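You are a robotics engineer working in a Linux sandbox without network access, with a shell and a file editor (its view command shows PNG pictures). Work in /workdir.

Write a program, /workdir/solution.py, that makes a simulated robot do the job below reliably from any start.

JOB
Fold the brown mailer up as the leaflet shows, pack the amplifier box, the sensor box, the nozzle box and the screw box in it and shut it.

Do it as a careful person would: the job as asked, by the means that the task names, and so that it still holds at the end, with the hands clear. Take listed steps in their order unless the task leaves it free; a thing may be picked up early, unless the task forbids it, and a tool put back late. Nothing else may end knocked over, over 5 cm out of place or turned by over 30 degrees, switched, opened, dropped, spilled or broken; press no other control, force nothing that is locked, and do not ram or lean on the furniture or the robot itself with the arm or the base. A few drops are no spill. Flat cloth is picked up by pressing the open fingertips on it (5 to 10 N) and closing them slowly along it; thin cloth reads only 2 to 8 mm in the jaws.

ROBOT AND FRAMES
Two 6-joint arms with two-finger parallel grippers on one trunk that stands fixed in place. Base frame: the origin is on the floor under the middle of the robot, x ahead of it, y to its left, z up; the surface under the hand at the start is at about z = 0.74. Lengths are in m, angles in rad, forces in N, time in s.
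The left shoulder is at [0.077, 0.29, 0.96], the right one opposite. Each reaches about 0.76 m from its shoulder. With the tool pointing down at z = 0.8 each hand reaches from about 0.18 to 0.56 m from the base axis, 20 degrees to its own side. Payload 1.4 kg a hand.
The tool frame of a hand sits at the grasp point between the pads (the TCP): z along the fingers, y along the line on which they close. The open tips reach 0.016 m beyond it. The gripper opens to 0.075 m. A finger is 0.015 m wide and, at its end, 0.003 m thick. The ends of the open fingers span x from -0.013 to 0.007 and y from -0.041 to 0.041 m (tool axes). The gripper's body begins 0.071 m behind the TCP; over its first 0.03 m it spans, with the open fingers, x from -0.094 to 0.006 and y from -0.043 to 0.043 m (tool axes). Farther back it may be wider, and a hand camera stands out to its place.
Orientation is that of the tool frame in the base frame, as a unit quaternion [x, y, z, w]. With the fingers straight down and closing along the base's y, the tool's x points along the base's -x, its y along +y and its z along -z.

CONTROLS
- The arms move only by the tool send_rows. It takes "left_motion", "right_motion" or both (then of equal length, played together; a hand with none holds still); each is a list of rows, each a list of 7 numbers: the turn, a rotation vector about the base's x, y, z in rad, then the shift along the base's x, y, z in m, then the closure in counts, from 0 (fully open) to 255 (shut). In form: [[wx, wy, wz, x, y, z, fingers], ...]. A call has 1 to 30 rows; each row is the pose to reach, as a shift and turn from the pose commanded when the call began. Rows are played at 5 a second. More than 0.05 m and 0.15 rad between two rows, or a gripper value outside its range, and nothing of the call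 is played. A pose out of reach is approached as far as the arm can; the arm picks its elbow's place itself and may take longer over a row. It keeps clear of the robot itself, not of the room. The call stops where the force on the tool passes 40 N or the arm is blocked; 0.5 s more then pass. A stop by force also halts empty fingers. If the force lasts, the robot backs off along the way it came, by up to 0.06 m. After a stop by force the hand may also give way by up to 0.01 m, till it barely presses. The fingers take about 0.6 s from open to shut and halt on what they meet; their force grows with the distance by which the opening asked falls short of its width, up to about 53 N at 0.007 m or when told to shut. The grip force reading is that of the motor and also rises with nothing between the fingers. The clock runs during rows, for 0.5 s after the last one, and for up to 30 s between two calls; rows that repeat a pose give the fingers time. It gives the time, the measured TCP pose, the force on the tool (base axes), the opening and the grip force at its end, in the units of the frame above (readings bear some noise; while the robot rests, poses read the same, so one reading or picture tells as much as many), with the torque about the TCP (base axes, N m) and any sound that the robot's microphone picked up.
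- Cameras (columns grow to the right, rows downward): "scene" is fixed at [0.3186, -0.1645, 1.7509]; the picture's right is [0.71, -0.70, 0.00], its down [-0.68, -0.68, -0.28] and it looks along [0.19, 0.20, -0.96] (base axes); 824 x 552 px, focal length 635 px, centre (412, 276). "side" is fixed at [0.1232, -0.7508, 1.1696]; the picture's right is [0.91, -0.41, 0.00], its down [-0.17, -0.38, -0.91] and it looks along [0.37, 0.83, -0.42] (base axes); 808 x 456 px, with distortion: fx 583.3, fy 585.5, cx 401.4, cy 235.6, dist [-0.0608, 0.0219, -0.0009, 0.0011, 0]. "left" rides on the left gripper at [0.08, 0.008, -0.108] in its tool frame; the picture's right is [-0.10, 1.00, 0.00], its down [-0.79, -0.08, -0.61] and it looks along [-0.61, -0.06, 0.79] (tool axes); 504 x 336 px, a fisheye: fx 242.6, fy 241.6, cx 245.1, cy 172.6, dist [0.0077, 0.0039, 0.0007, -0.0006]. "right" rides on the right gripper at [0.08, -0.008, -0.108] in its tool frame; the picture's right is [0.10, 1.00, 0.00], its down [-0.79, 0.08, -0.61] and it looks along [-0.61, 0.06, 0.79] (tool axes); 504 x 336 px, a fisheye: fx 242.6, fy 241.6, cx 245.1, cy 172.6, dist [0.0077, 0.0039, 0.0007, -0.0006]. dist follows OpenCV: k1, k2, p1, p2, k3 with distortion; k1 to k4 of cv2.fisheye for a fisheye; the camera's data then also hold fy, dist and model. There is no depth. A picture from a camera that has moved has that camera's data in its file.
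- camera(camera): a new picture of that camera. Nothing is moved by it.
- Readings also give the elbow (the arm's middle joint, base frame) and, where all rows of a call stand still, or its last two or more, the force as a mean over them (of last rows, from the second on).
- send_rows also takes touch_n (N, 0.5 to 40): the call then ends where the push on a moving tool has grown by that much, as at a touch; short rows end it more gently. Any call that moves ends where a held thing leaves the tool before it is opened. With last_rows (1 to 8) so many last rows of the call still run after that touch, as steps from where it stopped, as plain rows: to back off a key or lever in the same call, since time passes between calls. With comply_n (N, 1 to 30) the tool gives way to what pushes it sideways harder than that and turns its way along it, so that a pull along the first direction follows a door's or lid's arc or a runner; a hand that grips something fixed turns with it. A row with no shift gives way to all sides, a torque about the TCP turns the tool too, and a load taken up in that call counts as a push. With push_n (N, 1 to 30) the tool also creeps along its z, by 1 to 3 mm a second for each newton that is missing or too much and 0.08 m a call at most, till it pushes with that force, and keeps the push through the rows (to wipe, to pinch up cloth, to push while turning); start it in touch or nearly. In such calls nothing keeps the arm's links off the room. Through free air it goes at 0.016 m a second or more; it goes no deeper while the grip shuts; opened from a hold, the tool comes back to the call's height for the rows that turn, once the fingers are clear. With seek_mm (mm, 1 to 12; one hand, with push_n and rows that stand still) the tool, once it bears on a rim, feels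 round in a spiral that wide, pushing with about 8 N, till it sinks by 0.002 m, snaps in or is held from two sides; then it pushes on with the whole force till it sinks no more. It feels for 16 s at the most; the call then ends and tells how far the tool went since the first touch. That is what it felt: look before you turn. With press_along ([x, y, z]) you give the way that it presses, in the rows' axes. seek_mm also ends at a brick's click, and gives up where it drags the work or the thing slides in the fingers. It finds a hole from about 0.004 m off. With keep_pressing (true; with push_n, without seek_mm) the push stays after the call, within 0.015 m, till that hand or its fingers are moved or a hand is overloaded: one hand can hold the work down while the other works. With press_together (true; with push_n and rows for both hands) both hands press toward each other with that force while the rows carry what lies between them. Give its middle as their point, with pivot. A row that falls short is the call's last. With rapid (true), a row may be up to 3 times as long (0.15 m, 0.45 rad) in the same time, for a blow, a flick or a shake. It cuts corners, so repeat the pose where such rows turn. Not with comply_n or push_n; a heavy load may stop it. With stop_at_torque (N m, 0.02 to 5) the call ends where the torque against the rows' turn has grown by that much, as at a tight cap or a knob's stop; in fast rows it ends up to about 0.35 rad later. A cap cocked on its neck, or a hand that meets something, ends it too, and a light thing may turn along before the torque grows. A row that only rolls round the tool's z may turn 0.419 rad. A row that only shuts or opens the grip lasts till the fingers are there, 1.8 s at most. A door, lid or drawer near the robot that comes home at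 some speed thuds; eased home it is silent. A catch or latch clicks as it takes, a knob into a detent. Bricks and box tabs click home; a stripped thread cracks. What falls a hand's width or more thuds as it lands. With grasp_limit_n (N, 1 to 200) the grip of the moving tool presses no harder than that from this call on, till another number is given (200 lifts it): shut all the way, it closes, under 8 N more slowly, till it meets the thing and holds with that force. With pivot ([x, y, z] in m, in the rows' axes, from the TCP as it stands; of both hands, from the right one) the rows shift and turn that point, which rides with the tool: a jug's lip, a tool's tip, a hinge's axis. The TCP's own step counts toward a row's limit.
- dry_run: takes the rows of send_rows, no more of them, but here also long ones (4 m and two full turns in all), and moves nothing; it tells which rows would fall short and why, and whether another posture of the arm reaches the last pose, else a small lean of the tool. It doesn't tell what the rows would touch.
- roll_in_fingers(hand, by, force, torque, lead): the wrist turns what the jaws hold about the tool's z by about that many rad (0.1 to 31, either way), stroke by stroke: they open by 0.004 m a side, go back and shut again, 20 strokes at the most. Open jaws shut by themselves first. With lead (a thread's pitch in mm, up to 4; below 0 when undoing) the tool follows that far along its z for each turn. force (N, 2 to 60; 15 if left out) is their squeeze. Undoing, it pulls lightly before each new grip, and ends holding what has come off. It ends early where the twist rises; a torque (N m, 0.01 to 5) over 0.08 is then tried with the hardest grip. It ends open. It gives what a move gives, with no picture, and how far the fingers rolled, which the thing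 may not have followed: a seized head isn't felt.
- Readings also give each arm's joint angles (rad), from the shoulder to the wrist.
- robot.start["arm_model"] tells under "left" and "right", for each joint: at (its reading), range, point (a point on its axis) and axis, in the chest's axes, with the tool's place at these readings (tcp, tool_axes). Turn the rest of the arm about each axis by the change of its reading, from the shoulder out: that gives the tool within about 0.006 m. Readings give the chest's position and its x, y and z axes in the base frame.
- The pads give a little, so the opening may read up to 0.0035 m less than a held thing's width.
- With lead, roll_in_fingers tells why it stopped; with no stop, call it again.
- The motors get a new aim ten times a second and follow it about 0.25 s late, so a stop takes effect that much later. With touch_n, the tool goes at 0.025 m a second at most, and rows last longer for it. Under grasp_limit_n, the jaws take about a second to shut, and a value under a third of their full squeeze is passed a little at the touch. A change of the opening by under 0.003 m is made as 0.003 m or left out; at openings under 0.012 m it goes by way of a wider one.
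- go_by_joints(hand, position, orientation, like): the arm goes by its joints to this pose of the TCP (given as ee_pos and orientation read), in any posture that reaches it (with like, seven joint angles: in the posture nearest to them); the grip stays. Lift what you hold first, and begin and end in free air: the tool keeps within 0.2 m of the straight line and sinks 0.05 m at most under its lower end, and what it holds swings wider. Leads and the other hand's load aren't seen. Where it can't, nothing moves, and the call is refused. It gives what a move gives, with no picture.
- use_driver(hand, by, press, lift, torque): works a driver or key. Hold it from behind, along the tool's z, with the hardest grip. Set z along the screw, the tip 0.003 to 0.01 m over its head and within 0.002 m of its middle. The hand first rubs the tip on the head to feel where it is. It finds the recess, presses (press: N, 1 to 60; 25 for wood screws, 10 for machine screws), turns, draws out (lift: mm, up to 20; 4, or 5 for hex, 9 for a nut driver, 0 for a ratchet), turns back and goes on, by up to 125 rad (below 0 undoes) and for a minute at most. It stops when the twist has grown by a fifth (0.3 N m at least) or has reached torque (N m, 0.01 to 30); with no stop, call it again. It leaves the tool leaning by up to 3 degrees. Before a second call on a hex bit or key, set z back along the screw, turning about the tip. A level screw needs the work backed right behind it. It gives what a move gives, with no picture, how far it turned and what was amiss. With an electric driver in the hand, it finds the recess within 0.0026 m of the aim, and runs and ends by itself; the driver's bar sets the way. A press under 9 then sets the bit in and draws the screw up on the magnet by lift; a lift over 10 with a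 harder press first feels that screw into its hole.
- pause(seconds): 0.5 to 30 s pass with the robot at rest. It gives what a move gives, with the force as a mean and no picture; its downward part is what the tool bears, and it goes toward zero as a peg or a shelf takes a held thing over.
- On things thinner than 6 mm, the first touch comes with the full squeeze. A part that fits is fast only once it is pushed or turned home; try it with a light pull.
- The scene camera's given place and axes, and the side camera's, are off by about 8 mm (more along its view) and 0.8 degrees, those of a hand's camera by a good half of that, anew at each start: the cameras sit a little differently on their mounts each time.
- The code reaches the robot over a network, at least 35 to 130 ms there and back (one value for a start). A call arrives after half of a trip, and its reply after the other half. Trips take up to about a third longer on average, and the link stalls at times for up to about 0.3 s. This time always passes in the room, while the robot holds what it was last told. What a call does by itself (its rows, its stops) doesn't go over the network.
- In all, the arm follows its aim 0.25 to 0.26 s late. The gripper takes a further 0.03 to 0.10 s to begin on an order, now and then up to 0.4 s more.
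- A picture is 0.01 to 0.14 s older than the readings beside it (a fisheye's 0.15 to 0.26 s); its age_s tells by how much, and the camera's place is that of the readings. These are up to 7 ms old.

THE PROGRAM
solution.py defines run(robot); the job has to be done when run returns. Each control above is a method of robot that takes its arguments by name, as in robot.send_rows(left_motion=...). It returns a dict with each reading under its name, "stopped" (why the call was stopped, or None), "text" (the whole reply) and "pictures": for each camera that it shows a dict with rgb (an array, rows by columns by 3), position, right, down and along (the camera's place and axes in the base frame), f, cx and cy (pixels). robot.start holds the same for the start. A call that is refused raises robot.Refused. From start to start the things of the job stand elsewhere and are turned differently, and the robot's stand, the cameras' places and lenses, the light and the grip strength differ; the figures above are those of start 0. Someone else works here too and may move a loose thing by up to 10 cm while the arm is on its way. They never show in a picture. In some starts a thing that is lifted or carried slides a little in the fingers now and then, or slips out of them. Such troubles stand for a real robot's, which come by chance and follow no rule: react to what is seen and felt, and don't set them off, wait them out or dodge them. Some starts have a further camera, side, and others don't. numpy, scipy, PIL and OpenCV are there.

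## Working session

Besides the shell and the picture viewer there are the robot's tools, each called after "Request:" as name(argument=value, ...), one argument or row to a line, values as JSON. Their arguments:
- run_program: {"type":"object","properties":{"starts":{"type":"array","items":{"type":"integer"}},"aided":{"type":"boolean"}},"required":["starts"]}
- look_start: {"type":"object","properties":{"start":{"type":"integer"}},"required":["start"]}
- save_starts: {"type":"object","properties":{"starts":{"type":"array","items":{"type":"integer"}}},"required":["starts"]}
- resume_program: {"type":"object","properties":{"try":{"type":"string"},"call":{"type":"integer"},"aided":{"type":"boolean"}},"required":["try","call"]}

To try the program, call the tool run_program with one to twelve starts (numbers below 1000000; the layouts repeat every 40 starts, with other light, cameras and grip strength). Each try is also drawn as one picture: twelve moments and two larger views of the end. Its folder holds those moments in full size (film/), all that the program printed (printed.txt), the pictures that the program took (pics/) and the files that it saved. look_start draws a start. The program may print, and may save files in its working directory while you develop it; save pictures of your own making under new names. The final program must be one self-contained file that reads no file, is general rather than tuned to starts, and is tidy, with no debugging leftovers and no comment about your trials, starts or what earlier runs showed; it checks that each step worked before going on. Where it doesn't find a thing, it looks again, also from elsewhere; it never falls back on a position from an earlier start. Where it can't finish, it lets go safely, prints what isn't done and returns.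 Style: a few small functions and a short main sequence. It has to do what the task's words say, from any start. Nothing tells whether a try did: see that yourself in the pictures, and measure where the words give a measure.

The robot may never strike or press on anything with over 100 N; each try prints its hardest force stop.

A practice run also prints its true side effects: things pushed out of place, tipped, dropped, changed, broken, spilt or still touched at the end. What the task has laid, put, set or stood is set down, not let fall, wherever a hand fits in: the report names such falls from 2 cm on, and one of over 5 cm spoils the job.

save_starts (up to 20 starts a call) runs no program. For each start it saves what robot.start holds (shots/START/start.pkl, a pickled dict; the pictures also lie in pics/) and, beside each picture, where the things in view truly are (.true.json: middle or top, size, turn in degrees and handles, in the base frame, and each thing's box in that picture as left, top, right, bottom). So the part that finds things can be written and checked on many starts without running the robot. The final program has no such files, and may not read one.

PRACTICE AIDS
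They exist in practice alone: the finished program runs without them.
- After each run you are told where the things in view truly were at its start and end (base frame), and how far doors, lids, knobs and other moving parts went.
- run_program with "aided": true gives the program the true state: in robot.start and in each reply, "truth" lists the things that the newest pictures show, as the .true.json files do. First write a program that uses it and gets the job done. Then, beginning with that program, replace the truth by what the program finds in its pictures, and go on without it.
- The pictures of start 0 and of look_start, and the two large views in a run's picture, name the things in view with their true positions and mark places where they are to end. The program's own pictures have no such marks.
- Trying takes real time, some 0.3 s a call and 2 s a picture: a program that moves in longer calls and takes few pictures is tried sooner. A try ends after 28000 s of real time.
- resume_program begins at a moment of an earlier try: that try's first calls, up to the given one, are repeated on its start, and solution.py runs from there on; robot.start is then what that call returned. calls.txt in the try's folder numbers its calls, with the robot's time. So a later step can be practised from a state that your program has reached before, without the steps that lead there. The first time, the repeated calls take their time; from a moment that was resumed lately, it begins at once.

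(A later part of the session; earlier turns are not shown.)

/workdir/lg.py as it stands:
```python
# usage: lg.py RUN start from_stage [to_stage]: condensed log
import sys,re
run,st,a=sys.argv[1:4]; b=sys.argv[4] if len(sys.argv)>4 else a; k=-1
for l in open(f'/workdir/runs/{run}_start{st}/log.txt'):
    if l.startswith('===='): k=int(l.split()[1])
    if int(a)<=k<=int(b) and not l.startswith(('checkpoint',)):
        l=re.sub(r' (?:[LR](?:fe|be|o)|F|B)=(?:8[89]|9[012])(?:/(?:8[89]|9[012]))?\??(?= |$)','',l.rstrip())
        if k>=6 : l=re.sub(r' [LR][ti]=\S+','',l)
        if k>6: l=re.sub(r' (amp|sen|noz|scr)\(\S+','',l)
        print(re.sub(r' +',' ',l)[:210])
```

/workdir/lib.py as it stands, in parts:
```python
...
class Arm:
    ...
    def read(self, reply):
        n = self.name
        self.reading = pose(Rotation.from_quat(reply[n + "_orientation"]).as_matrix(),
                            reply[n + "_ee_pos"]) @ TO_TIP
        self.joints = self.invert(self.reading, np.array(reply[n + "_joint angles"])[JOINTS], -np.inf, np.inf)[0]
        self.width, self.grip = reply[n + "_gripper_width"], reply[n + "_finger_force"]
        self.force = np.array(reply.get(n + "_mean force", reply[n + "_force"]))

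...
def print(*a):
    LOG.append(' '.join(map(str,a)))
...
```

```bash
cd /workdir && python3 lg.py 102 21 8 | sed -E 's/(Lfe|Rfe|Lbe|Rbe|Lo|Ro|Lt|Rt|Li|Ri)=[-0-9?\/]+ //g; s/amp\(.*//' | cut -c1-130 | head -75; for s in 1 2 3 4 5 8 13 14 16; do echo "== $s"; python3 lg.py 101 $s 8 | grep -E "^\[.*(pulled|V|in|shut):|TROUBLE" | sed -E 's/ \| \(\[/ (/; s/(Lfe|Rfe|Lbe|Rbe|Lo|Ro|Lt|Rt|Li|Ri|Lw|Rw)=[-0-9?\/]+ //g; s/, 0.74.*//' | tr '\n' ';' | cut -c1-400; echo; done; ls runs/102_start21/s4*
```

```text
==== 8 shut t 1032 real 2114
[399] wrenched: Rw=90 Lw=90 lid=-41 flap=104 | ([0.403, -0.007, 0.741], 0.0, 0)
 left tip [116.7 38. 143.5] goal [114.9 35.7 144.6] F [-0.2 2. 2.8] w 2.3 g 41.2 rot 0.6
 right tip [-52.3 -48.2 43.6] goal [-49.9 -45.8 47. ] F [-1.4 -0.4 17. ] w 2.3 g 50.1 rot 0.7
 keep [-2 0 0] [1.1 0.8 1.2]
 keep [-1.8 0. 0.2] [-2.6 0.4 -2.2]
[405] pulled: Rw=90 Lw=90 lid=-1 flap=75 | ([0.403, -0.007, 0.741], 0.0, 0)
 left tip [ 70.3 29.2 174.5] goal [ 72.1 29.6 171.5] F [-2. 0.9 1.6] w 72.2 g 0.0 rot 0.2
 right tip [-52.5 -48.1 43.6] goal [-49.9 -45.8 47. ] F [-1.3 -0.9 17.8] w 2.3 g 50.3 rot 0.6
 keep [-1.8 -0. 0.2] [-7. 1.3 -4.8]
 keep [-3.1 0. -0.6] [-4.3 0.3 -4.6]
 keep [-3.8 0. -1.5] [-2.2 -0.2 -4.8]
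 keep [-4.2 0. -2.3] [-9. 1.1 7.2]
 keep [-5.9 0. -1.1] [-6.9 0. 2.1]
 keep [-7.1 0. -0.7] [-4.6 -0.8 -2.3]
 keep [-7.9 0. -1.1] [14.7 -4.1 13.2]
 keep [-5.3 0. 1.3] [13.9 -2.9 9.6]
 keep [-2.8 0. 3. ] [12.1 -3.2 3.9]
 keep [-0.6 0. 3.7] [ 9.6 -3.7 -3.1]
[416] V: Rw=90 Lw=90 lid=17 flap=148 | ([0.403, -0.006, 0.742], 0.0, 1)
 left tip [ 20.1 31.7 113.4] goal [ 19.4 27.9 123.4] F [ 5.8 -2.2 0. ] w 31.3 g 3.1 rot 1.3
 right tip [-52.5 -48.9 43.6] goal [-49.9 -46.8 47. ] F [-0.1 -0.7 15.1] w 2.3 g 50.0 rot 0.6
 keep [-3 0 2] [ 7.8 -3.6 -1.2]
 keep [-2. 0. 1.8] [ 6.9 -3.6 -1.9]
 keep [-2. 0. 1.4] [ 5.6 -3.1 5.1]
 keep [-2. 0. 2.4] [ 5.4 -1.7 11.8]
 keep [-2. 0. 4.5] [ 2.8 -1.3 5.9]
 keep [-2. 0. 5.5] [ 2.7 -1.3 4.8]
 keep [-2. 0. 6.4] [ 3.9 -1.1 3.3]
 keep [-2. 0. 7.] [ 3.5 -1.2 3.6]
[427] in: Rw=90 Lw=90 lid=48 flap=148 | ([0.388, -0.008, 0.741], 3.0, 0)
 left tip [ 8.6 30.6 74.9] goal [ 4.1 29.7 72.7] F [ 1.9 1. 11. ] w 34.8 g 4.3 rot 1.4
[429] shut: Rw=90 Lw=90 lid=16 flap=123 | ([0.383, -0.009, 0.742], 4.0, 0)
 left tip [15.8 31.4 88. ] goal [-15.8 35.4 68.5] F [-4.5 3.3 20.7] w 60.6 g 1.3 rot 8.4
[433] SEE q0.96 [350.9 19.2] -2.9 err [2.9 2.2] -0.9 lid=15/14? flap=58/123? Lw=90/90? Rw=90/90?
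[437] SEE-left q0.96 [348.9 17.9] -2.9 err [0.9 0.9] -0.9 lid=14/14 flap=83/88 Lw=90/90 Rw=90/90
[442] wrenched: B=87 Rw=90 Lw=90 lid=-42 flap=106 | ([0.346, 0.018, 0.741], -3.0, 0)
 left tip [114.8 32.5 143.5] goal [113.9 33.1 144.6] F [0.2 2.2 4.8] w 2.0 g 50.1 rot 1.0
 right tip [-53.1 -50.8 43.2] goal [-51. -48. 47.] F [ 0.3 -0.6 13.2] w 2.3 g 49.6 rot 0.9
 keep [-2 0 0] [ 8. -3.5 -2.9]
 keep [-0.6 0. -0.5] [ 6.1 -2.5 -1.4]
 keep [ 0. 0. -0.8] [-3.4 0.1 5.7]
 keep [-0.6 0. 0.2] [-0.5 -0. 1. ]
[450] pulled: Rw=90 Lw=90 lid=-6 flap=90 | ([0.346, 0.018, 0.741], -3.0, 0)
 left tip [ 72.2 27.2 171.9] goal [ 71.1 27.1 171.5] F [-9.8 1.7 -2. ] w 72.2 g 0.1 rot 0.2
 right tip [-53.2 -50.7 43.2] goal [-51. -48. 47.] F [ 0.5 -0.3 13.8] w 2.3 g 49.8 rot 0.9
 keep [-0.6 0. 0.2] [-2. 0.9 -0.2]
 keep [-1. 0. 0.2] [-3. 1. 5.8]
 keep [-1.5 0. 1.3] [-1. 1. 1.8]
 keep [-1.7 0. 1.6] [-4.3 1.4 0.1]
[455] V: Rw=90 Lw=90 lid=19 flap=133 | ([0.346, 0.018, 0.741], -3.0, 0)
 left tip [ 16.9 25.2 127.5] goal [ 18.4 26.6 123.4] F [ 5.2 -1.1 2.7] w 31.3 g 1.4 rot 0.8
 right tip [-53.2 -50.7 43.1] goal [-51. -48. 47.] F [ 0.1 -1.3 14.1] w 2.3 g 50.4 rot 0.9
 keep [-3 0 2] [-0.4 0.2 -2.6]
 keep [-3.1 0. 1.5] [-0.3 0.6 3. ]
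 keep [-3.1 0. 2.1] [1.4 0.7 5.4]
 keep [-2.9 0. 3. ] [1.3 0.1 3.9]
 keep [-2.6 0. 3.8] [ 1.5 -0.4 2.1]
 keep [-2.4 0. 4.1] [-0.4 -0.4 -2.1]
[464] in: Rw=90 Lw=90 lid=69 flap=139 | ([0.345, 0.019, 0.741], -3.0, 0)
 left tip [-13.6 26. 70.9] goal [-12.5 25.6 72.7] F [0.2 0.3 5.2] w 34.5 g 3.5 rot 0.1
[466] shut: Rw=90 Lw=90 lid=92 flap=92 | ([0.335, 0.023, 0.741], -1.0, 0)
 left tip [-26.4 29. 66.3] goal [-27. 26.5 68.5] F [-5.1 0.5 14.1] w 62.1 g 0.1 rot 1.4
[470] SEE q0.99 [337.3 25.7] -0.4 err [2.3 2.7] 0.6 lid=90/91? flap=90/90? Lw=90/90? Rw=90/90?
[474] SEE-left q0.99 [335.8 22.5] -0.9 err [ 0.8 -0.5] 0.1 lid=90/91 flap=90/90 Lw=90/90 Rw=90/90
[477] pressed: Rw=90 Lw=90 lid=91 flap=89 | ([0.335, 0.023, 0.741], -1.0, 0)
 left tip [-32.3 3.2 56.5] goal [-29.2 -0.5 61. ] F [ 0.8 1.2 14.1] w 0.0 g 38.7 rot 1.1
[481] SEE q0.99 [337.4 25.7] -0.6 err [2.4 2.7] 0.4 lid=90/91? flap=90/89? Lw=90/90? Rw=90/90?
[485] SEE-left q0.99 [335.8 23.2] -0.9 err [0.8 0.2] 0.1 lid=90/91 flap=90/89 Lw=90/90 Rw=90/90
== 1
[423] pulled: lid=19 flap=91 (0.41, -0.007;[431] V: lid=14 flap=138 (0.41, -0.007;[439] in: lid=68 flap=136 (0.41, -0.007;[441] shut: lid=92 flap=88 (0.4, -0.005;

== 2
[458] pulled: lid=18 flap=88 (0.42, -0.01;[466] V: lid=20 flap=135 (0.42, -0.01;[476] in: lid=65 flap=138 (0.421, -0.011;[478] shut: lid=92 flap=88 (0.411, -0.01;

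== 3
[433] pulled: lid=14 flap=58 (0.406, 0.002;[440] V: lid=16 flap=137 (0.407, 0.002;[448] in: lid=62 flap=139 (0.406, 0.002;[450] shut: lid=91 flap=89 (0.399, 0.003;

== 4
[400] pulled: lid=19 flap=89 (0.419, -0.003;[408] V: lid=16 flap=139 (0.419, -0.003;[416] in: lid=68 flap=137 (0.418, -0.003;[418] shut: lid=92 flap=88 (0.41, -0.001;

== 5
[395] pulled: lid=20 flap=93 (0.426, -0.01;[403] V: lid=21 flap=133 (0.426, -0.01;[412] in: lid=66 flap=138 (0.428, -0.01;[414] shut: lid=92 flap=88 (0.418, -0.009;

== 8
[478] pulled: lid=19 flap=89 (0.395, 0.006;[486] V: lid=15 flap=136 (0.396, 0.006;[494] in: lid=66 flap=138 (0.395, 0.006;[496] shut: lid=92 flap=88 (0.388, 0.008;

== 13
[506] pulled: lid=20 flap=95 (0.473, -0.011;[513] V: lid=22 flap=127 (0.473, -0.011;[521] in: lid=66 flap=129 (0.481, -0.013;[523] shut: lid=92 flap=88 (0.467, -0.011;

== 14
[432] pulled: lid=20 flap=90 (0.405, -0.002;[440] V: lid=17 flap=138 (0.405, -0.002;[448] in: lid=70 flap=137 (0.404, -0.002;[450] shut: lid=91 flap=89 (0.396, 0.001;

== 16
[495] pulled: lid=19 flap=91 (0.405, 0.005;[503] V: lid=17 flap=140 (0.405, 0.005;[511] in: lid=59 flap=142 (0.403, 0.005;[513] shut: lid=91 flap=91 (0.396, 0.006;

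runs/102_start21/s404_side.jpg
runs/102_start21/s415_side.jpg
runs/102_start21/s426_side.jpg
runs/102_start21/s428_side.jpg
runs/102_start21/s441_side.jpg
runs/102_start21/s449_side.jpg
runs/102_start21/s454_side.jpg
runs/102_start21/s463_side.jpg
runs/102_start21/s465_side.jpg
runs/102_start21/s476_side.jpg
```

```bash
cd /workdir && cat mont.py; python3 mont.py 4 400 250,40,650,380 runs/102_start21/s404_side.jpg runs/102_start21/s415_side.jpg runs/102_start21/s426_side.jpg runs/102_start21/s428_side.jpg runs/102_start21/s449_side.jpg runs/102_start21/s454_side.jpg runs/102_start21/s463_side.jpg runs/102_start21/s465_side.jpg; grep -n "def form_v" -B12 -A22 runs/101_start1/solution.py | grep -v CKPT | cut -c1-170; grep -n "^PULL\|^SWING\|^WRENCH" -A1 runs/101_start1/solution.py | cut -c1-200
```

```text
import sys,glob
from PIL import Image, ImageDraw
def mont(files,out,cols=3,w=560,crop=None):
    ims=[Image.open(f).convert('RGB') for f in files]
    if crop: ims=[m.crop(crop) for m in ims]
    h=max(int(m.height*w/m.width) for m in ims)
    W=Image.new('RGB',(cols*w,-(-len(ims)//cols)*h))
    for i,(m,f) in enumerate(zip(ims,files)):
        m=m.resize((w,int(m.height*w/m.width)),Image.LANCZOS); ImageDraw.Draw(m).text((4,4),f.split('/')[-1],fill=(255,255,0))
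        W.paste(m,((i%cols)*w,(i//cols)*h))
    W.save(out)
if __name__=='__main__':
    cols=int(sys.argv[1]); w=int(sys.argv[2]); a=sys.argv[3:]; crop=None
    if ',' in a[0]: crop=tuple(map(int,a[0].split(','))); a=a[1:]
    mont(a,'/workdir/v/m.png',cols,w,crop)
1658-    check_pinch(arm)
1659-    hands.move({arm: [(last, SLACK), 0.05, back_off(last, 70)]})
1660-
1661-
1662-def v_grip(mailer, side, lid, flap):
1663-    """The pose and opening with which the fingertips hold lid and flap in a V, and the lid's frame."""
1664-    shape, R = mailer.bent({"lid": lid, "flap": flap}), sideways(mailer, side, 30, 0.8 * (lid - 29))
1665-    tip, across = shape.point("flap", 254, 30 * side), side * R[:, 1]
1666-    opening = (shape.point("lid", 217, 0) - tip) @ shape.normal("lid") / (across @ shape.normal("lid"))
1667-    return pose(R, tip + across * opening / 2 - 0.004 * R[:, 0]), opening, shape.frame("lid")
1668-
1669-
1670:def form_v(hands, mailer, arm):
1671-    """Pull the flap down and pinch it against the lid, in a V so narrow that it cannot slip out."""
1672-    path = lid_path(mailer, arm.side, "flap", (254, 30 * arm.side), FLAP)
1673-    hands.travel({arm: [(above(path[0][0], 45), 0.06)]})
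1674-    hands.move({arm: path}, speed=0.08)
1675-    dbg(hands, 'pulled')
1676-    steps = [v_grip(mailer, arm.side, *angles) for angles in ((15, 104), (19, 120), (22, 136))]
1677-    keep_up(hands, arm, steps, (-4, 0, 0), (-11, 0, -3), (0, 0, 10))
1678-    dbg(hands, 'V')
1679-    hands.move({arm: [along(steps[-1][2], -3, 0, 3)]})
1680-
1681-
1682-def push_down_path(mailer, side):
1683-    """The path on which the finger on the flap lets go and the other one pushes the lid shut."""
1684-    path = []
1685-    for lid, opening, forward, force in ((71, 43, 22, 4), (73, 56, 2, 5), (82, 62, -12, 6), (90, 62, -14, 8), (90, 62, -14, 12)):
1686-        shape, R = mailer.bent({"lid": lid}), sideways(mailer, side, 25, forward)
1687-        finger = shape.point("lid", 178, 30 * side)
1688-        path.append((pose(R, finger - R[:, 1] * side * opening * MM / 2), opening * MM, force * shape.normal("lid")))
1689-    return path
1690-
1691-
1692-def shut_lid(hands, mailer, arm):
1598:WRENCH = [(-26, 28, 2), (-32, 55, 4), (-38, 80, 5), (-42, 104, 5)]
1599-FLAP = [(-30, 35, 60, 30, 15, 90, 0), (-5, 60, 70, 30, 12, 90, 2), (6, 74, 75, 30, 4, 90, 4.5), (10, 88, 72, 30, -5, 90, 6)]
```

View /workdir/v/m.png

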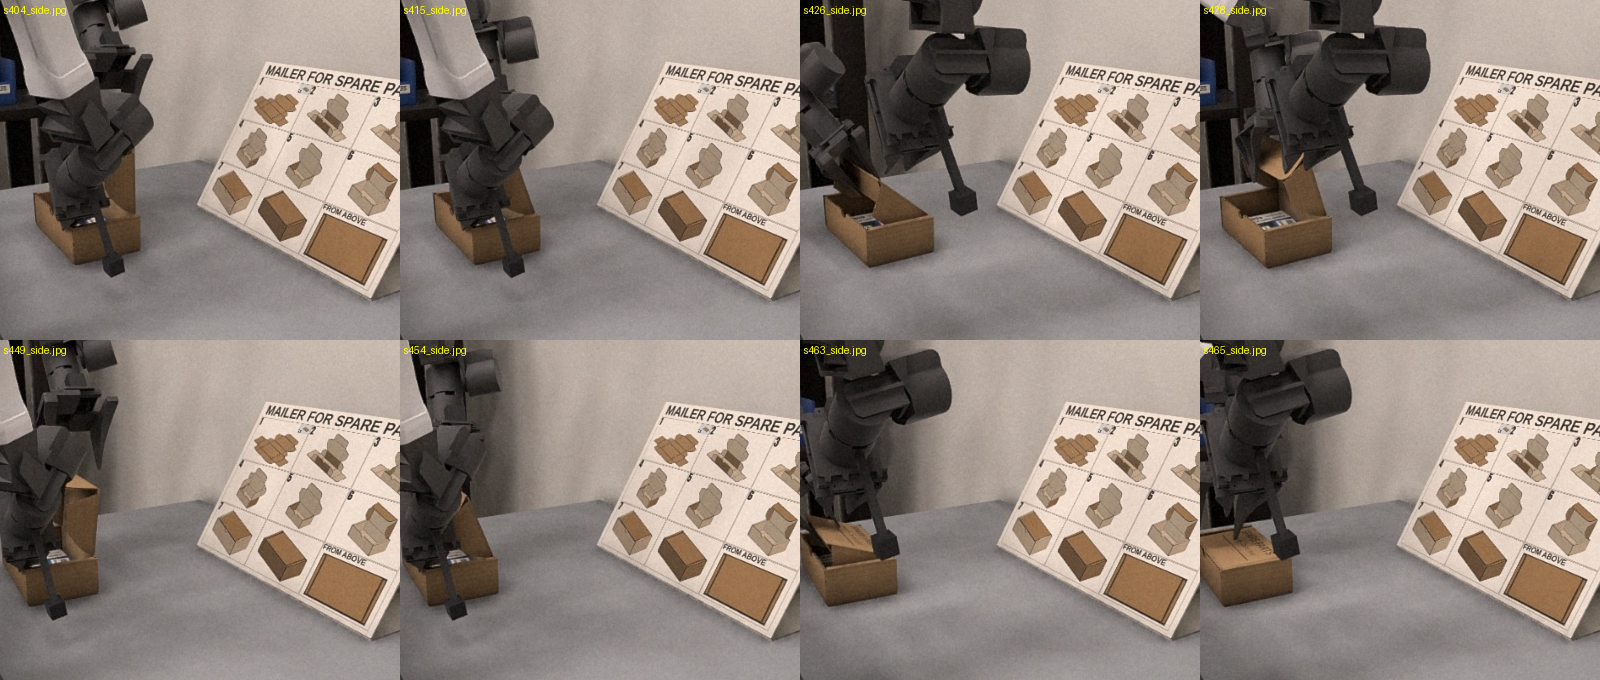

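```bash
cd /workdir; F='s/ \| \(\[/ (/; s/(Lfe|Rfe|Lbe|Rbe|Lo|Ro|Lt|Rt|Li|Ri)=[-0-9?\/]+ //g; s/<function (\w+) at \w+>/\1/'; echo == 17; python3 lg.py 102 17 7 8 | sed -E "$F; s/amp\(.*//" | cut -c1-150; echo == 16; python3 lg.py 102 16 6 | sed -E "$F" | cut -c1-170 | grep -v "File\|^ *\^\|^  *[a-z_]*(" | head -50
```

```text
== 17
==== 7 turn_wings_in t 1090 real 2326
[443] wrenched: flap=-2 lid=-23 Rw=110 (0.437, -0.001, 0.745], 9.0, 3)
 left tip [-59.4 52.9 35.5] goal [-72.2 44.2 47. ] F [ 1.5 -0.4 13.1] w 2.6 g 60.1 rot 5.5
 STOP 446 send_rows stopped in row 13 (right hand): the held thing left the tool; the commanded
[448] flat: flap=-2? lid=-23? Rw=18 (0.443, 0.014, 0.743], 16.0, 1)
 left tip [-58.6 53.5 36.2] goal [-76.2 39.9 47. ] F [ 1.5 1.6 13.9] w 2.7 g 59.6 rot 6.8
 right tip [ 47. -104.8 110.5] goal [ 28.8 -76.1 111.8] F [-3.2 -8.7 1.2] w 4.1 g 7.8 rot 5.6
[454] SEE q0.98 [423.9 -1. ] 9.9 err [-3.1 -1. ] -0.1 lid=-21/-21? Rw=47/46?
[460] wrenched: flap=-2 lid=-22 Rw=46 (0.424, 0.0, 0.741], 11.0, 0)
 left tip [-56.1 53.5 40.2] goal [-53.4 48.1 47. ] F [-0. 2. 15.2] w 2.6 g 60.6 rot 1.6
[464] flat: flap=-2 lid=3 Rw=46 (0.425, 0.001, 0.742], 11.0, 0)
 left tip [-56.7 52.8 40.2] goal [-54.5 47.3 47. ] F [-0.1 2.4 13.5] w 2.6 g 60.5 rot 2.0
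 right tip [ 67.6 -39.4 118.5] goal [ 65.4 -53.1 111.8] F [-12.3 1.8 -0.3] w 3.7 g 0.0 rot 3.0
[468] SEE q0.95 [422.4 -1.2] 10.5 err [-1.6 -0.2] 0.5 B=96/91? Rw=90/46?
[475] wrenched: flap=-2? lid=-17 Lw=111 Rw=46? (0.424, -0.001, 0.742], 11.0, 0)
 right tip [-58.7 -49.3 42.1] goal [-56. -47.5 47. ] F [ 2.9 -1.8 13.4] w 2.4 g 60.4 rot 0.8
[479] flat: flap=-2 lid=3 Lw=57 Rw=46 (0.428, -0.007, 0.741], 8.0, 0)
 left tip [ 60.8 49.6 117.1] goal [ 60.8 59.5 111.8] F [-6.3 2.2 0.1] w 2.7 g 0.1 rot 2.5
 right tip [-58. -49.3 42.2] goal [-56.6 -43.9 47. ] F [ 1.6 -1.5 13.4] w 2.4 g 60.3 rot 1.9
[483] SEE q0.96 [424. -5.8] 9.2 err [-2. 0.2] 0.2 flap=11/-2? Lw=90/56? Rw=90/46?
==== 8 shut t 1242 real 2619
[489] wrenched: flap=100 lid=-35 Lw=56 B=86 Rw=46? (0.427, -0.006, 0.741], 9.0, 0)
 left tip [111.9 38. 144.5] goal [107.9 34. 144.6] F [0.2 1.6 5.2] w 2.0 g 60.0 rot 0.5
 right tip [-58.5 -50. 42.9] goal [-56.8 -47.6 47. ] F [ 2.6 -1.1 15.1] w 2.4 g 60.1 rot 0.7
 keep [-2 0 0] [ 3.6 -4.2 -2.4]
 keep [-1.4 0. -0.4] [ 1.5 -1.7 2.8]
[495] pulled: flap=51 lid=9 Lw=56 Rw=46 (0.427, -0.006, 0.741], 9.0, 0)
 left tip [ 67.8 29.6 169.6] goal [ 65.2 27.9 171.5] F [-7.1 3.2 -0.4] w 72.1 g 0.1 rot 1.0
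 right tip [-58.7 -50. 42.9] goal [-56.8 -47.6 47. ] F [ 1.9 -0.8 14. ] w 2.4 g 60.7 rot 0.7
 keep [-1.4 0. -0.4] [-2.2 -0.1 6.9]
 keep [-1.8 0. 0.8] [-1.7 0.7 4.5]
 keep [-2.1 0. 1.6] [-11.2 0.3 9.5]
 keep [-4.1 0. 3.3] [-9.4 -0.4 4.9]
 keep [-5.8 0. 4.2] [-8.8 -0.9 3.4]
 keep [-7.4 0. 4.8] [-8.3 -1.5 2. ]
 keep [-8.8 0. 5.2] [-19.9 -0.5 17.5]
 keep [-11. 0. 8.3] [-18.4 -2.6 12.7]
 keep [-11. 0. 10.] [-18.4 -2.6 11.3]
[505] V: flap=13 lid=28 Lw=49 Rw=41 (0.427, -0.006, 0.741], 9.0, 0)
 left tip [ 16. 29.8 144.7] goal [ 12.5 27.2 123.4] F [ 5.3 4. 21.6] w 33.3 g 0.0 rot 2.5
 right tip [-58.8 -50. 42.8] goal [-56.8 -47.6 47. ] F [ 1.6 -2.3 14.3] w 2.4 g 59.8 rot 0.7
 keep [-3 0 2] [-23.1 3. 29.1]
 keep [-4. 0. 7.2] [-23. 2.6 25.2]
 keep [-4. 0. 11.8] [-22.2 0.1 17.8]
TROUBLE shut_lid Failed('the card does not give way')
[511] trouble: flap=31 lid=30 Lw=40 Rw=32 (0.426, -0.009, 0.742], 10.0, 0)
 left tip [ 10.1 29.7 145.5] goal [ 5.8 29.9 117.4] F [ 5. 4.7 18.5] w 33.0 g 0.0 rot 3.0
[517] SEE q0.97 [396.7 -3. ] 23.1 err [-1.3 0. ] 0.1 lid=90/12? flap=90/31? Lw=90/38? Rw=90/33?
[521] SEE-left q0.98 [394.6 -3.8] 22.8 err [-3.4 -0.8] -0.2 lid=13/12 flap=58/31 Lw=90/38 Rw=90/33
 TXT 524 ["left hand out of reach, approached as far as the arm can: row 9 (row 9: the arm would meet the robot's body; short by 0.026 m and 0.122 rad
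[528] wrenched: flap=101 lid=-36 Lw=38 B=86 Rw=34? (0.396, -0.004, 0.741], 23.0, 0)
 left tip [112.6 33.7 143.9] goal [109.9 33.3 144.6] F [-0.2 3.3 7.1] w 2.0 g 60.1 rot 0.8
 right tip [-57.9 -48.8 42.9] goal [-55.4 -47. 47. ] F [ 1.6 -1.8 12.9] w 2.4 g 59.4 rot 0.6
 keep [-2 0 0] [ 5.5 -4.6 -1. ]
 keep [-1. 0. -0.2] [ 1.6 -1.9 1.2]
[534] pulled: flap=53 lid=9 Lw=38 Rw=34 (0.396, -0.004, 0.741], 23.0, 0)
 left tip [ 68.1 29.4 169.7] goal [ 67.1 27.5 171.5] F [-2.6 2. 0.7] w 72.2 g 0.0 rot 0.6
 right tip [-58. -48.6 42.9] goal [-55.4 -47. 47. ] F [ 2. -1.4 13.2] w 2.4 g 60.3 rot 0.4
 keep [-1. -0. -0.2] [-3.7 0.8 3.7]
 keep [-1.7 0. 0.5] [-12.7 1.4 9.6]
 keep [-4. 0. 2.2] [-10.3 1. 3.2]
 keep [-5.8 0. 2.8] [-9.2 0.4 2.7]
 keep [-7.5 0. 3.3] [-8. 0.4 0.5]
 keep [-8.9 0. 3.4] [-18. 0.9 8.7]
 keep [-11. 0. 4.9] [-16.8 0.3 5.5]
[542] V: flap=-13 lid=34 Lw=26 Rw=24 (0.396, -0.004, 0.741], 23.0, 0)
 left tip [ 13.2 26.9 141.1] goal [ 14.4 27.2 123.4] F [ 0.5 4.7 21.1] w 33.5 g 1.6 rot 2.6
 right tip [-58. -48.7 42.9] goal [-55.4 -47. 47. ] F [ 1.1 -1.1 13.2] w 2.4 g 60.1 rot 0.4
 keep [-3 0 2] [ -8.5 6.9 -10.8]
 keep [-4. 0. 0.1] [ 3.6 -1.3 7.2]
 keep [-3.4 0. 1.4] [ 2.8 -1.2 4.3]
 keep [-2.8 0. 2.1] [ 5. -1.9 4.8]
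 keep [-2. 0. 3.] [ 4. -2.3 0.5]
 keep [-2. 0. 3.1] [ 3.6 -2.5 -1.8]
 keep [-2. 0. 2.8] [ 2.9 -2.6 -0.9]
 keep [-2. 0. 2.6] [ 1.6 -2.6 1. ]
[553] in: flap=-3 lid=88 Lw=-26 Rw=-13? (0.399, -0.004, 0.741], 28.0, 0)
 left tip [-15.7 32.6 73.1] goal [-17.7 30.2 72.7] F [-0.6 0.4 8.1] w 36.0 g 0.2 rot 0.8
TROUBLE shut_lid Failed('lid and flap are not between the fingers')
[554] trouble: flap=-3 lid=88 Lw=-26 Rw=-26 (0.399, -0.004, 0.741], 28.0, 0)
 left tip [-15.7 32.6 73.1] goal [-17.7 30.2 72.7] F [-0.6 0.4 8.1] w 36.0 g 0.2 rot 0.8
[560] SEE q0.83 [388.5 -4.9] 30.6 err [-2.5 -1.9] -0.4 lid=44/56? flap=58/-2? Lw=90/-6? Rw=90/-6?
[564] SEE-left q0.98 [387.9 -5.2] 30.9 err [-3.1 -2.2] -0.1 lid=20/52 flap=58/-1 Lw=90/-6 Rw=90/-6
 TXT 567 ["left hand out of reach, approached as far as the arm can: row 7 (row 7: the arm would meet the robot's body; short by 0.02 m and 0.07 rad)"
[571] wrenched: flap=9 lid=52 Lw=-6 Rw=-6 (0.387, 0.007, 0.742], 30.0, 0)
 left tip [111.1 41.5 127. ] goal [105.1 23.7 144.6] F [-0.4 -1.1 3.5] w 0.0 g 45.9 rot 4.4
 right tip [-57.6 -60.1 48.8] goal [-58.6 -59.9 47. ] F [-0.8 -0.4 16. ] w 2.0 g 59.7 rot 0.9
TROUBLE shut_lid Failed('the card is not between the fingers')
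[572] trouble: flap=9 lid=52 Lw=-6 Rw=-6 (0.387, 0.007, 0.742], 30.0, 0)
 left tip [111.1 41.5 127. ] goal [105.1 23.7 144.6] F [-0.4 -1.1 3.5] w 0.0 g 45.9 rot 4.4
 right tip [-57.6 -60.1 48.8] goal [-58.6 -59.9 47. ] F [-0.8 -0.4 16. ] w 2.0 g 59.7 rot 0.9
[578] SEE q0.84 [370.3 -0.8] 30.9 err [-17.7 -9.8] -0.1 B=96/90? lid=-14/51? flap=58/8? Lw=34/-6? Rw=52/-6?
[583] wrenched: flap=8 lid=50 Lw=-6 Rw=-6 (0.37, 0.015, 0.743], 30.0, 2)
 left tip [108.1 37.3 127.6] goal [102.9 20.9 144.6] F [-0.2 -0.4 3.1] w 0.0 g 46.0 rot 4.0
 right tip [-58.1 -60.8 49. ] goal [-60.8 -62.7 47. ] F [ 1.7 -1.9 15. ] w 2.2 g 59.7 rot 1.2
TROUBLE shut_lid Failed('the card is not between the fingers')
[584] trouble: flap=8 lid=50 Lw=-6 Rw=-6 (0.37, 0.015, 0.743], 30.0, 2)
 left tip [108.1 37.3 127.6] goal [102.9 20.9 144.6] F [-0.2 -0.4 3.1] w 0.0 g 46.0 rot 4.0
 right tip [-58.1 -60.8 49. ] goal [-60.8 -62.7 47. ] F [ 1.7 -1.9 15. ] w 2.2 g 59.7 rot 1.2
[590] SEE q0.84 [353.2 5.3] 30.4 err [-17.8 -9.7] -0.6 B=97/90? lid=-16/50? flap=58/8? Lw=34/-6 Rw=48/-6?
Traceback (most recent call last):
 File "solution.py", line 1996, in run
 m=steps[k](H,eye,m)
 File "solution.py", line 1852, in shut
 mailer = work(hands, eye, mailer, shut_lid, [hands.left], shapes, from_side=True, tolerance=22)
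 File "solution.py", line 1751, in work
 raise Failed("it does not stay folded")
<run_path>.Failed: it does not stay folded

== 16
==== 6 pack t 957 real 2135
 box sensor 0.78 [601. 247.2]
 box screw 0.75 [ 557. -276.8]
 box nozzle 0.74 [ 502. -369.8]
 box amplifier 0.63 [564. 365.2]
 hand sees amplifier 0.34 [-28. 25.]
TROUBLE move_box Failed('the box has been moved')
[366] trouble: lid=-20 flap=-2 (0.407, 0.002, 0.741], -6.0, 0)
[370] SEE q0.93 [410.2 3.7] -6.5 err [3.2 1.7] -0.5 lid=-16/-20?
 packed amplifier 0.50 [ 3.7 -14.7 0. ]
 box sensor 0.78 [601. 247.2]
 box screw 0.75 [ 557. -276.8]
 box nozzle 0.74 [ 502. -369.8]
 box amplifier 0.59 [415. -11.8]
 box amplifier 0.53 [405. 4.2]
 box amplifier 0.55 [403. -23.8]
 box amplifier 0.55 [505. 393.2]
 box amplifier 0.59 [415. -27.8]
Traceback (most recent call last):
<run_path>.Failed: the amplifier box was not found
```

```bash
cd /workdir && F='s/ \| \(\[/ (/; s/(Lfe|Rfe|Lbe|Rbe|Lo|Ro|Lt|Rt|Li|Ri)=[-0-9?\/]+ //g; s/<function (\w+) at \w+>/\1/'; echo == 18; python3 lg.py 102 18 6 | sed -E "$F" | cut -c1-190 | grep -v "File\|^ *\^\|box sensor\|box screw\|box ampl\|trouble:" | head -50
```

```text
== 18
==== 6 pack t 898 real 2052
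 box nozzle 0.70 [ 326.8 -382.8]
 hand sees amplifier 0.70 [-2. -2.]
[351] SEE q0.93 [410.7 -1.2] -0.2 err [ 2.7 -2.2] -0.2 lid=-23/-23? amp(2,36,12,-1,t0)
 packed amplifier 0.83 [ 0.9 37. 0. ]
 box nozzle 0.70 [ 326.8 -382.8]
 hand sees sensor 0.83 [ 0. -2.]
[367] SEE q0.92 [411.3 9.6] -0.7 err [ 1.3 -2.4] 0.3 lid=-20/-23? amp(3,43,12,0,t0) sen(25,-13,12,-90,t0)
 packed sensor 0.75 [ 25.1 -11.7 0. ]
 box nozzle 0.70 [ 326.8 -382.8]
 hand sees nozzle 0.76 [0. 0.]
[383] SEE q0.99 [415.8 9.6] -0.7 err [ 2.8 -2.4] 0.3 lid=-27/-23? amp(3,42,12,0,t0) sen(27,-12,12,89,t0) noz(8,-57,17,-3,t90)
 packed nozzle 0.42 [-6.5 37.9 0. ]
 box nozzle 0.49 [546.8 221.2]
 box nozzle 0.63 [ 666.8 -317.8]
 box nozzle 0.49 [546.8 221.2]
 box nozzle 0.63 [ 665.8 -315.8]
park nozzle right [ 648.8 -325.8]
 hand sees nozzle 0.30 [38. 38.]
TROUBLE move_box Failed('the box has been moved')
[402] SEE q0.99 [415.8 9.6] -0.7 err [ 2.8 -2.4] 0.3 lid=-28/-23? amp(3,42,12,0,t0) sen(27,-12,12,89,t0) noz(8,-57,17,-3,t90)
 packed nozzle 0.42 [-6.5 37.9 0. ]
 box nozzle 0.49 [546.8 221.2]
 box nozzle 0.63 [ 667.8 -315.8]
 box nozzle 0.49 [546.8 222.2]
 box nozzle 0.64 [ 669.8 -315.8]
park nozzle right [ 648.8 -325.8]
 hand sees nozzle 0.28 [30. 38.]
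TROUBLE move_box Failed('the box has been moved')
[421] SEE q0.99 [415.8 9.6] -0.7 err [ 2.8 -2.4] 0.3 B=93/89? lid=-29/-23? amp(3,42,12,0,t0) sen(27,-12,12,89,t0) noz(8,-57,17,-3,t90)
 packed nozzle 0.42 [-6.5 37.9 0. ]
 box nozzle 0.49 [546.8 221.2]
 box nozzle 0.63 [ 666.8 -315.8]
 box nozzle 0.48 [546.8 221.2]
 box nozzle 0.64 [ 667.8 -314.8]
park nozzle right [ 648.8 -325.8]
 hand sees nozzle 0.28 [30. 38.]
TROUBLE move_box Failed('the box has been moved')
[440] SEE q0.99 [415.8 9.6] -0.7 err [ 2.8 -2.4] 0.3 lid=-28/-23? amp(3,42,12,0,t0) sen(27,-12,12,89,t0) noz(8,-57,17,-3,t90)
 packed nozzle 0.42 [-6.5 37.9 0. ]
 box nozzle 0.49 [546.8 221.2]
 box nozzle 0.64 [ 666.8 -315.8]
 box nozzle 0.49 [546.8 222.2]
 box nozzle 0.64 [ 667.8 -318.8]
park nozzle right [ 648.8 -325.8]
 hand sees nozzle 0.29 [36. 38.]
TROUBLE move_box Failed('the box has been moved')
[459] SEE q0.99 [415.8 9.6] -0.7 err [ 2.8 -2.4] 0.3 lid=-28/-23? amp(3,42,12,0,t0) sen(27,-12,12,89,t0) noz(8,-57,17,-3,t90)
 packed nozzle 0.42 [-6.5 37.9 0. ]
Traceback (most recent call last):
```

```bash
cd /workdir && python3 - <<'E'
import re,glob
for f in sorted(glob.glob('runs/10[12]_start*/log.txt')):
    L=open(f).read().split('\n'); a=[i for i,l in enumerate(L) if l.startswith('==== 6')]
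    if not a: continue
    b=([i for i,l in enumerate(L) if l.startswith('==== 7')] or [len(L)])[0]
    last=[l for l in L[:a[0]] if 'SEE' in l][-1]; out=[]; seen=-1
    for l in [last]+L[a[0]:b]:
        if 'SEE' in l:
            m=re.search(r'q[\d.]+ \[ *([-\d.]+) +([-\d.]+) *\] ([-\d.]+) err \[ *([-\d.]+) +([-\d.]+) *\] ([-\d.]+)',l); x,y,w,ex,ey,ew=map(float,m.groups())
            bx=re.findall(r'(\w{3})\((-?\d+),(-?\d+),(\d+),(-?\d+),t(\d+)',l)
            if len(bx)!=seen: out.append(f"{x-ex:.0f},{y-ey:.0f},{w-ew:.0f}(e{ey:.0f}) "+' '.join(f"{n[:2]}{v}"+('T' if int(t)>3 else '') for n,u,v,z,yw,t in bx))
            seen=len(bx)
    print(f[5:16],' | '.join(out))
E
ls runs/102_start16/pics | tail -8; grep -n "park ampl" runs/102_start16/log.txt; python3 lg.py 102 17 6 7 | grep SEE | tail -2 | cut -c1-200; grep -h -A3 "flat:" runs/102_start{10,3,19,20,21,11,13}/log.txt | grep -E "Rw|Lw|tip.*w [0-9.]+ g" | grep -B2 -E "1[01][0-9]\.[0-9 ]*\] goal" | grep -oE "(Rw|Lw|lid)=[-0-9]+|1[01][0-9]\.[0-9 ]*\] goal.*" | sed -E 's/\] goal.*w /: w /; s/ rot.*/;/' | tr '\n' ' '
```

```text
101_start1/ 398,-5,1(e2)  | 398,-5,1(e2) am37 | 399,-4,1(e1) am55 se-0 | 399,-7,2(e1) am55 se5 no-49 | 399,-7,2(e1) am55 se5 no-50 sc-4
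101_start10 400,-9,-2(e2)  | 400,-9,-2(e2) am38 | 401,-8,-2(e2) am54 se-3 | 399,-12,0(e2) am55 se2 no-49 | 399,-12,0(e2) am55 se2 no-51 sc-4
101_start11 401,17,-6(e0)  | 401,17,-5(e-0) am34 | 402,19,-6(e-1) am51 se-5 | 399,14,-4(e-0) am53 se3 no-48 | 399,14,-4(e-0) am53 se3 no-52 sc-6
101_start13 463,-11,4(e-1)  | 463,-11,4(e-1) am36 | 463,-9,4(e-1) am51 se-4 | 463,-11,5(e-0) am52 se0 no-50 | 463,-10,5(e-0) am51 se0 no-52 sc-5
101_start14 401,-1,-2(e0)  | 402,-1,-2(e0) am36 | 402,2,-2(e0) am52 se-5 | 401,-2,-1(e0) am53 se3 no-49 | 401,-2,-1(e0) am53 se3 no-51 sc-4
101_start16 397,0,-3(e2)  | 397,0,-3(e2) am38 | 399,7,-3(e1) am49 se-7 | 398,3,-2(e1) am50 se2 no-49 | 398,4,-2(e2) am50 se2 no-53 sc-5
101_start2/ 415,-4,2(e-1)  | 416,-5,2(e-2) am36 | 417,-3,2(e-3) am54 se-5 | 416,-8,3(e-2) am55 se-2 no-47 | 416,-8,3(e-2) am55 se-2 no-51 sc-4
101_start3/ 402,1,1(e-1)  | 402,1,1(e-1) am38 | 402,6,1(e-1) am50 se-6 | 401,1,2(e-0) am52 se-4 no-47 | 401,1,2(e-0) am52 se-4 no-51 sc-6
101_start4/ 410,-3,1(e1)  | 411,-2,1(e-0) am35 | 412,0,0(e-0) am53 se-2 | 410,-4,2(e-0) am54 se-2 no-47 | 410,-4,2(e1) am55 se-1 no-55 sc-3
101_start5/ 419,-4,2(e-0)  | 420,-5,2(e-0) am36 | 420,-5,2(e-0) am54 se-2 | 419,-9,3(e-0) am55 se4 no-48 | 419,-9,3(e-0) am55 se4 no-51 sc-5
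101_start8/ 389,8,-5(e-2)  | 389,8,-5(e-2) am35 | 390,11,-5(e-3) am53 se-4 | 387,5,-3(e-2) am54 se-3 no-49 | 387,5,-3(e-2) am54 se-3 no-51 sc-5
102_start10 396,1,-3(e2)  | 396,1,-3(e2) am36 | 396,2,-3(e2) am54 se-1 | 396,2,-2(e1) am54 se-0 no-52 | 396,2,-2(e1) am54 se-0 no-52 sc-5
102_start11 406,-1,0(e-0)  | 406,-1,0(e-1) am36 | 406,0,0(e-0) am52 se-5 | 404,-5,1(e-0) am54 se0 no-49 | 404,-5,1(e-0) am54 se0 no-52 sc-6
102_start13 460,-3,-1(e-0)  | 460,-3,-1(e-0) am36 | 460,-1,-1(e-1) am53 se-3 | 458,-5,0(e-0) am55 se3 no-48 | 458,-5,0(e-0) am55 se3 no-51 sc-4
102_start16 407,2,-6(e2) 
102_start17 419,-8,6(e-0)  | 420,-8,6(e-1) am36 | 420,-7,6(e-1) am52 se-5 | 419,-9,7(e-1) am51 se-2 no-51 | 419,-9,7(e-1) am52 se-1 no-52 sc-6
102_start18 408,1,0(e-2)  | 408,1,0(e-2) am36 | 410,12,-1(e-2) am43 se-13 | 413,12,-1(e-2) am42 se-12 no-57T
102_start19 404,-5,0(e-1)  | 404,-5,0(e-1) am35 | 404,-4,0(e-1) am53 se-3 | 403,-8,1(e-1) am54 se1 no-48 | 403,-8,1(e-1) am54 se1 no-49 sc-4
102_start20 419,10,0(e-0)  | 419,10,0(e-0) am35 | 419,12,0(e-0) am52 se-3 | 417,8,2(e0) am53 se3 no-49 | 417,8,2(e0) am53 se3 no-51 sc-3
102_start21 397,-6,1(e1)  | 397,-6,1(e1) am35 | 398,0,1(e2) am48 se-7 | 396,-4,2(e1) am51 se2 no-49 | 396,-4,2(e1) am51 se2 no-53 sc-5
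102_start3/ 407,4,-4(e-1)  | 407,4,-4(e-1) am36 | 408,5,-4(e-1) am53 se-2 | 405,0,-3(e-1) am54 se6 no-48 | 405,0,-3(e-2) am54 se6 no-50 sc-3
417_left.json
417_left.png
421_right.json
421_right.png
425_left.json
425_left.png
429_right.json
429_right.png
10:park amplifier left [563.  367.2]
[468] SEE q0.95 [422.4 -1.2] 10.5 err [-1.6 -0.2] 0.5 B=96/91? Rw=90/46?
[483] SEE q0.96 [424. -5.8] 9.2 err [-2. 0.2] 0.2 flap=11/-2? Lw=90/56? Rw=90/46?
Rw=172 lid=-15 117.1: w 4.3 g 7.9; lid=-22 Rw=93 Rw=91 lid=-15 Lw=172 117.9: w 3.2 g 52.2; Rw=172 lid=-15 118.8: w 3.3 g 42.0; lid=-16 Rw=172 117.9: w 4.1 g 9.9; lid=-22 Rw=90 Lw=172 lid=-15 Rw=97 119.3: w 3.2 g 52.3; Rw=172 lid=-14 119.6: w 3.5 g 44.1; lid=-15 Rw=172 119.7: w 3.4 g 41.0; lid=-15 Rw=172 118.1: w 3.3 g 49.2; 
```

```bash
cd /workdir && ls runs/102_start16/pics | grep png | tail -14 | tr '\n' ' '; ls runs/102_start18/pics | grep png | sed -n '/^4[2-4]/p' | tr '\n' ' '; grep -h "^table" runs/102_start16/log.txt runs/102_start18/log.txt; python3 lg.py 102 17 6 8 | grep -B3 "==== 7" | cut -c1-200;  python3 lg.py 102 17 5 | grep SEE | head -8 | cut -c1-120
```

```text
395_left.png 397_left.png 399_left.png 403_scene.png 404_scene.png 407_left.png 408_scene.png 412_scene.png 413_scene.png 414_scene.png 417_left.png 421_right.png 425_left.png 429_right.png 424_scene.png 425_scene.png 426_scene.png 429_left.png 431_scene.png 434_left.png 438_right.png 439_scene.png 443_scene.png 444_scene.png 445_scene.png 448_left.png table [ 203.  -427.8]
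table [ 248.8 -480.8]
 hand sees screw 0.82 [4. 0.]
[436] SEE q0.99 [418.2 -9.7] 7.0 err [-0.8 -0.7] -0.0 lid=-25/-25? amp(5,52,12,-5,t0) sen(28,-1,12,86,t0) noz(5,-52,12,0,t0) scr(-14,-6,12,-89,t0)
 packed screw 0.70 [-14.7 -5.2 0. ]
==== 7 turn_wings_in t 1090 real 2326
[321] SEE q0.95 [406.2 -4.8] 1.8 err [-0.8 -1.8] -0.2 lid=-22/-24? Rbe=63/87? Ro=52/52? Rt=90/39? Ri=90/65?
[343] SEE q0.96 [413.7 -6. ] 5.5 err [-2.3 -1. ] -0.5 lid=-24/-25? Rt=90/85? Ri=90/95?
[373] SEE q0.95 [418. -8.3] 6.0 err [-1. -0.3] -0.0 lid=-25/-25? Lt=90/91? Rt=90/84? Li=90/89? Ri=90/95?
```

```bash
cd /workdir && python3 mont.py 3 540 runs/102_start16/pics/414_scene.png runs/102_start16/pics/425_left.png runs/102_start18/pics/438_right.png runs/102_start17/s442_side.jpg runs/102_start17/s447_side.jpg runs/102_start17/s478_side.jpg 2>&1 | tail -1; ls runs/102_start17/s44*; grep -n "^ *4[34][0-9]" runs/102_start17/calls.txt | head -3 | cut -c1-150
```

```text
FileNotFoundError: [Errno 2] No such file or directory: 'runs/102_start17/s442_side.jpg'
runs/102_start17/s441_right.jpg
runs/102_start17/s441_side.jpg
runs/102_start17/s447_side.jpg
430:430 1079.8 s send_rows
431:431 1080.8 s send_rows
432:432 1082.8 s send_rows
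```

```bash
cd /workdir && python3 mont.py 3 540 runs/102_start16/pics/414_scene.png runs/102_start16/pics/425_left.png runs/102_start18/pics/438_right.png runs/102_start17/s441_side.jpg runs/102_start17/s441_right.jpg runs/102_start17/s447_side.jpg 2>&1 | tail -1
```

```text
(no output)
```

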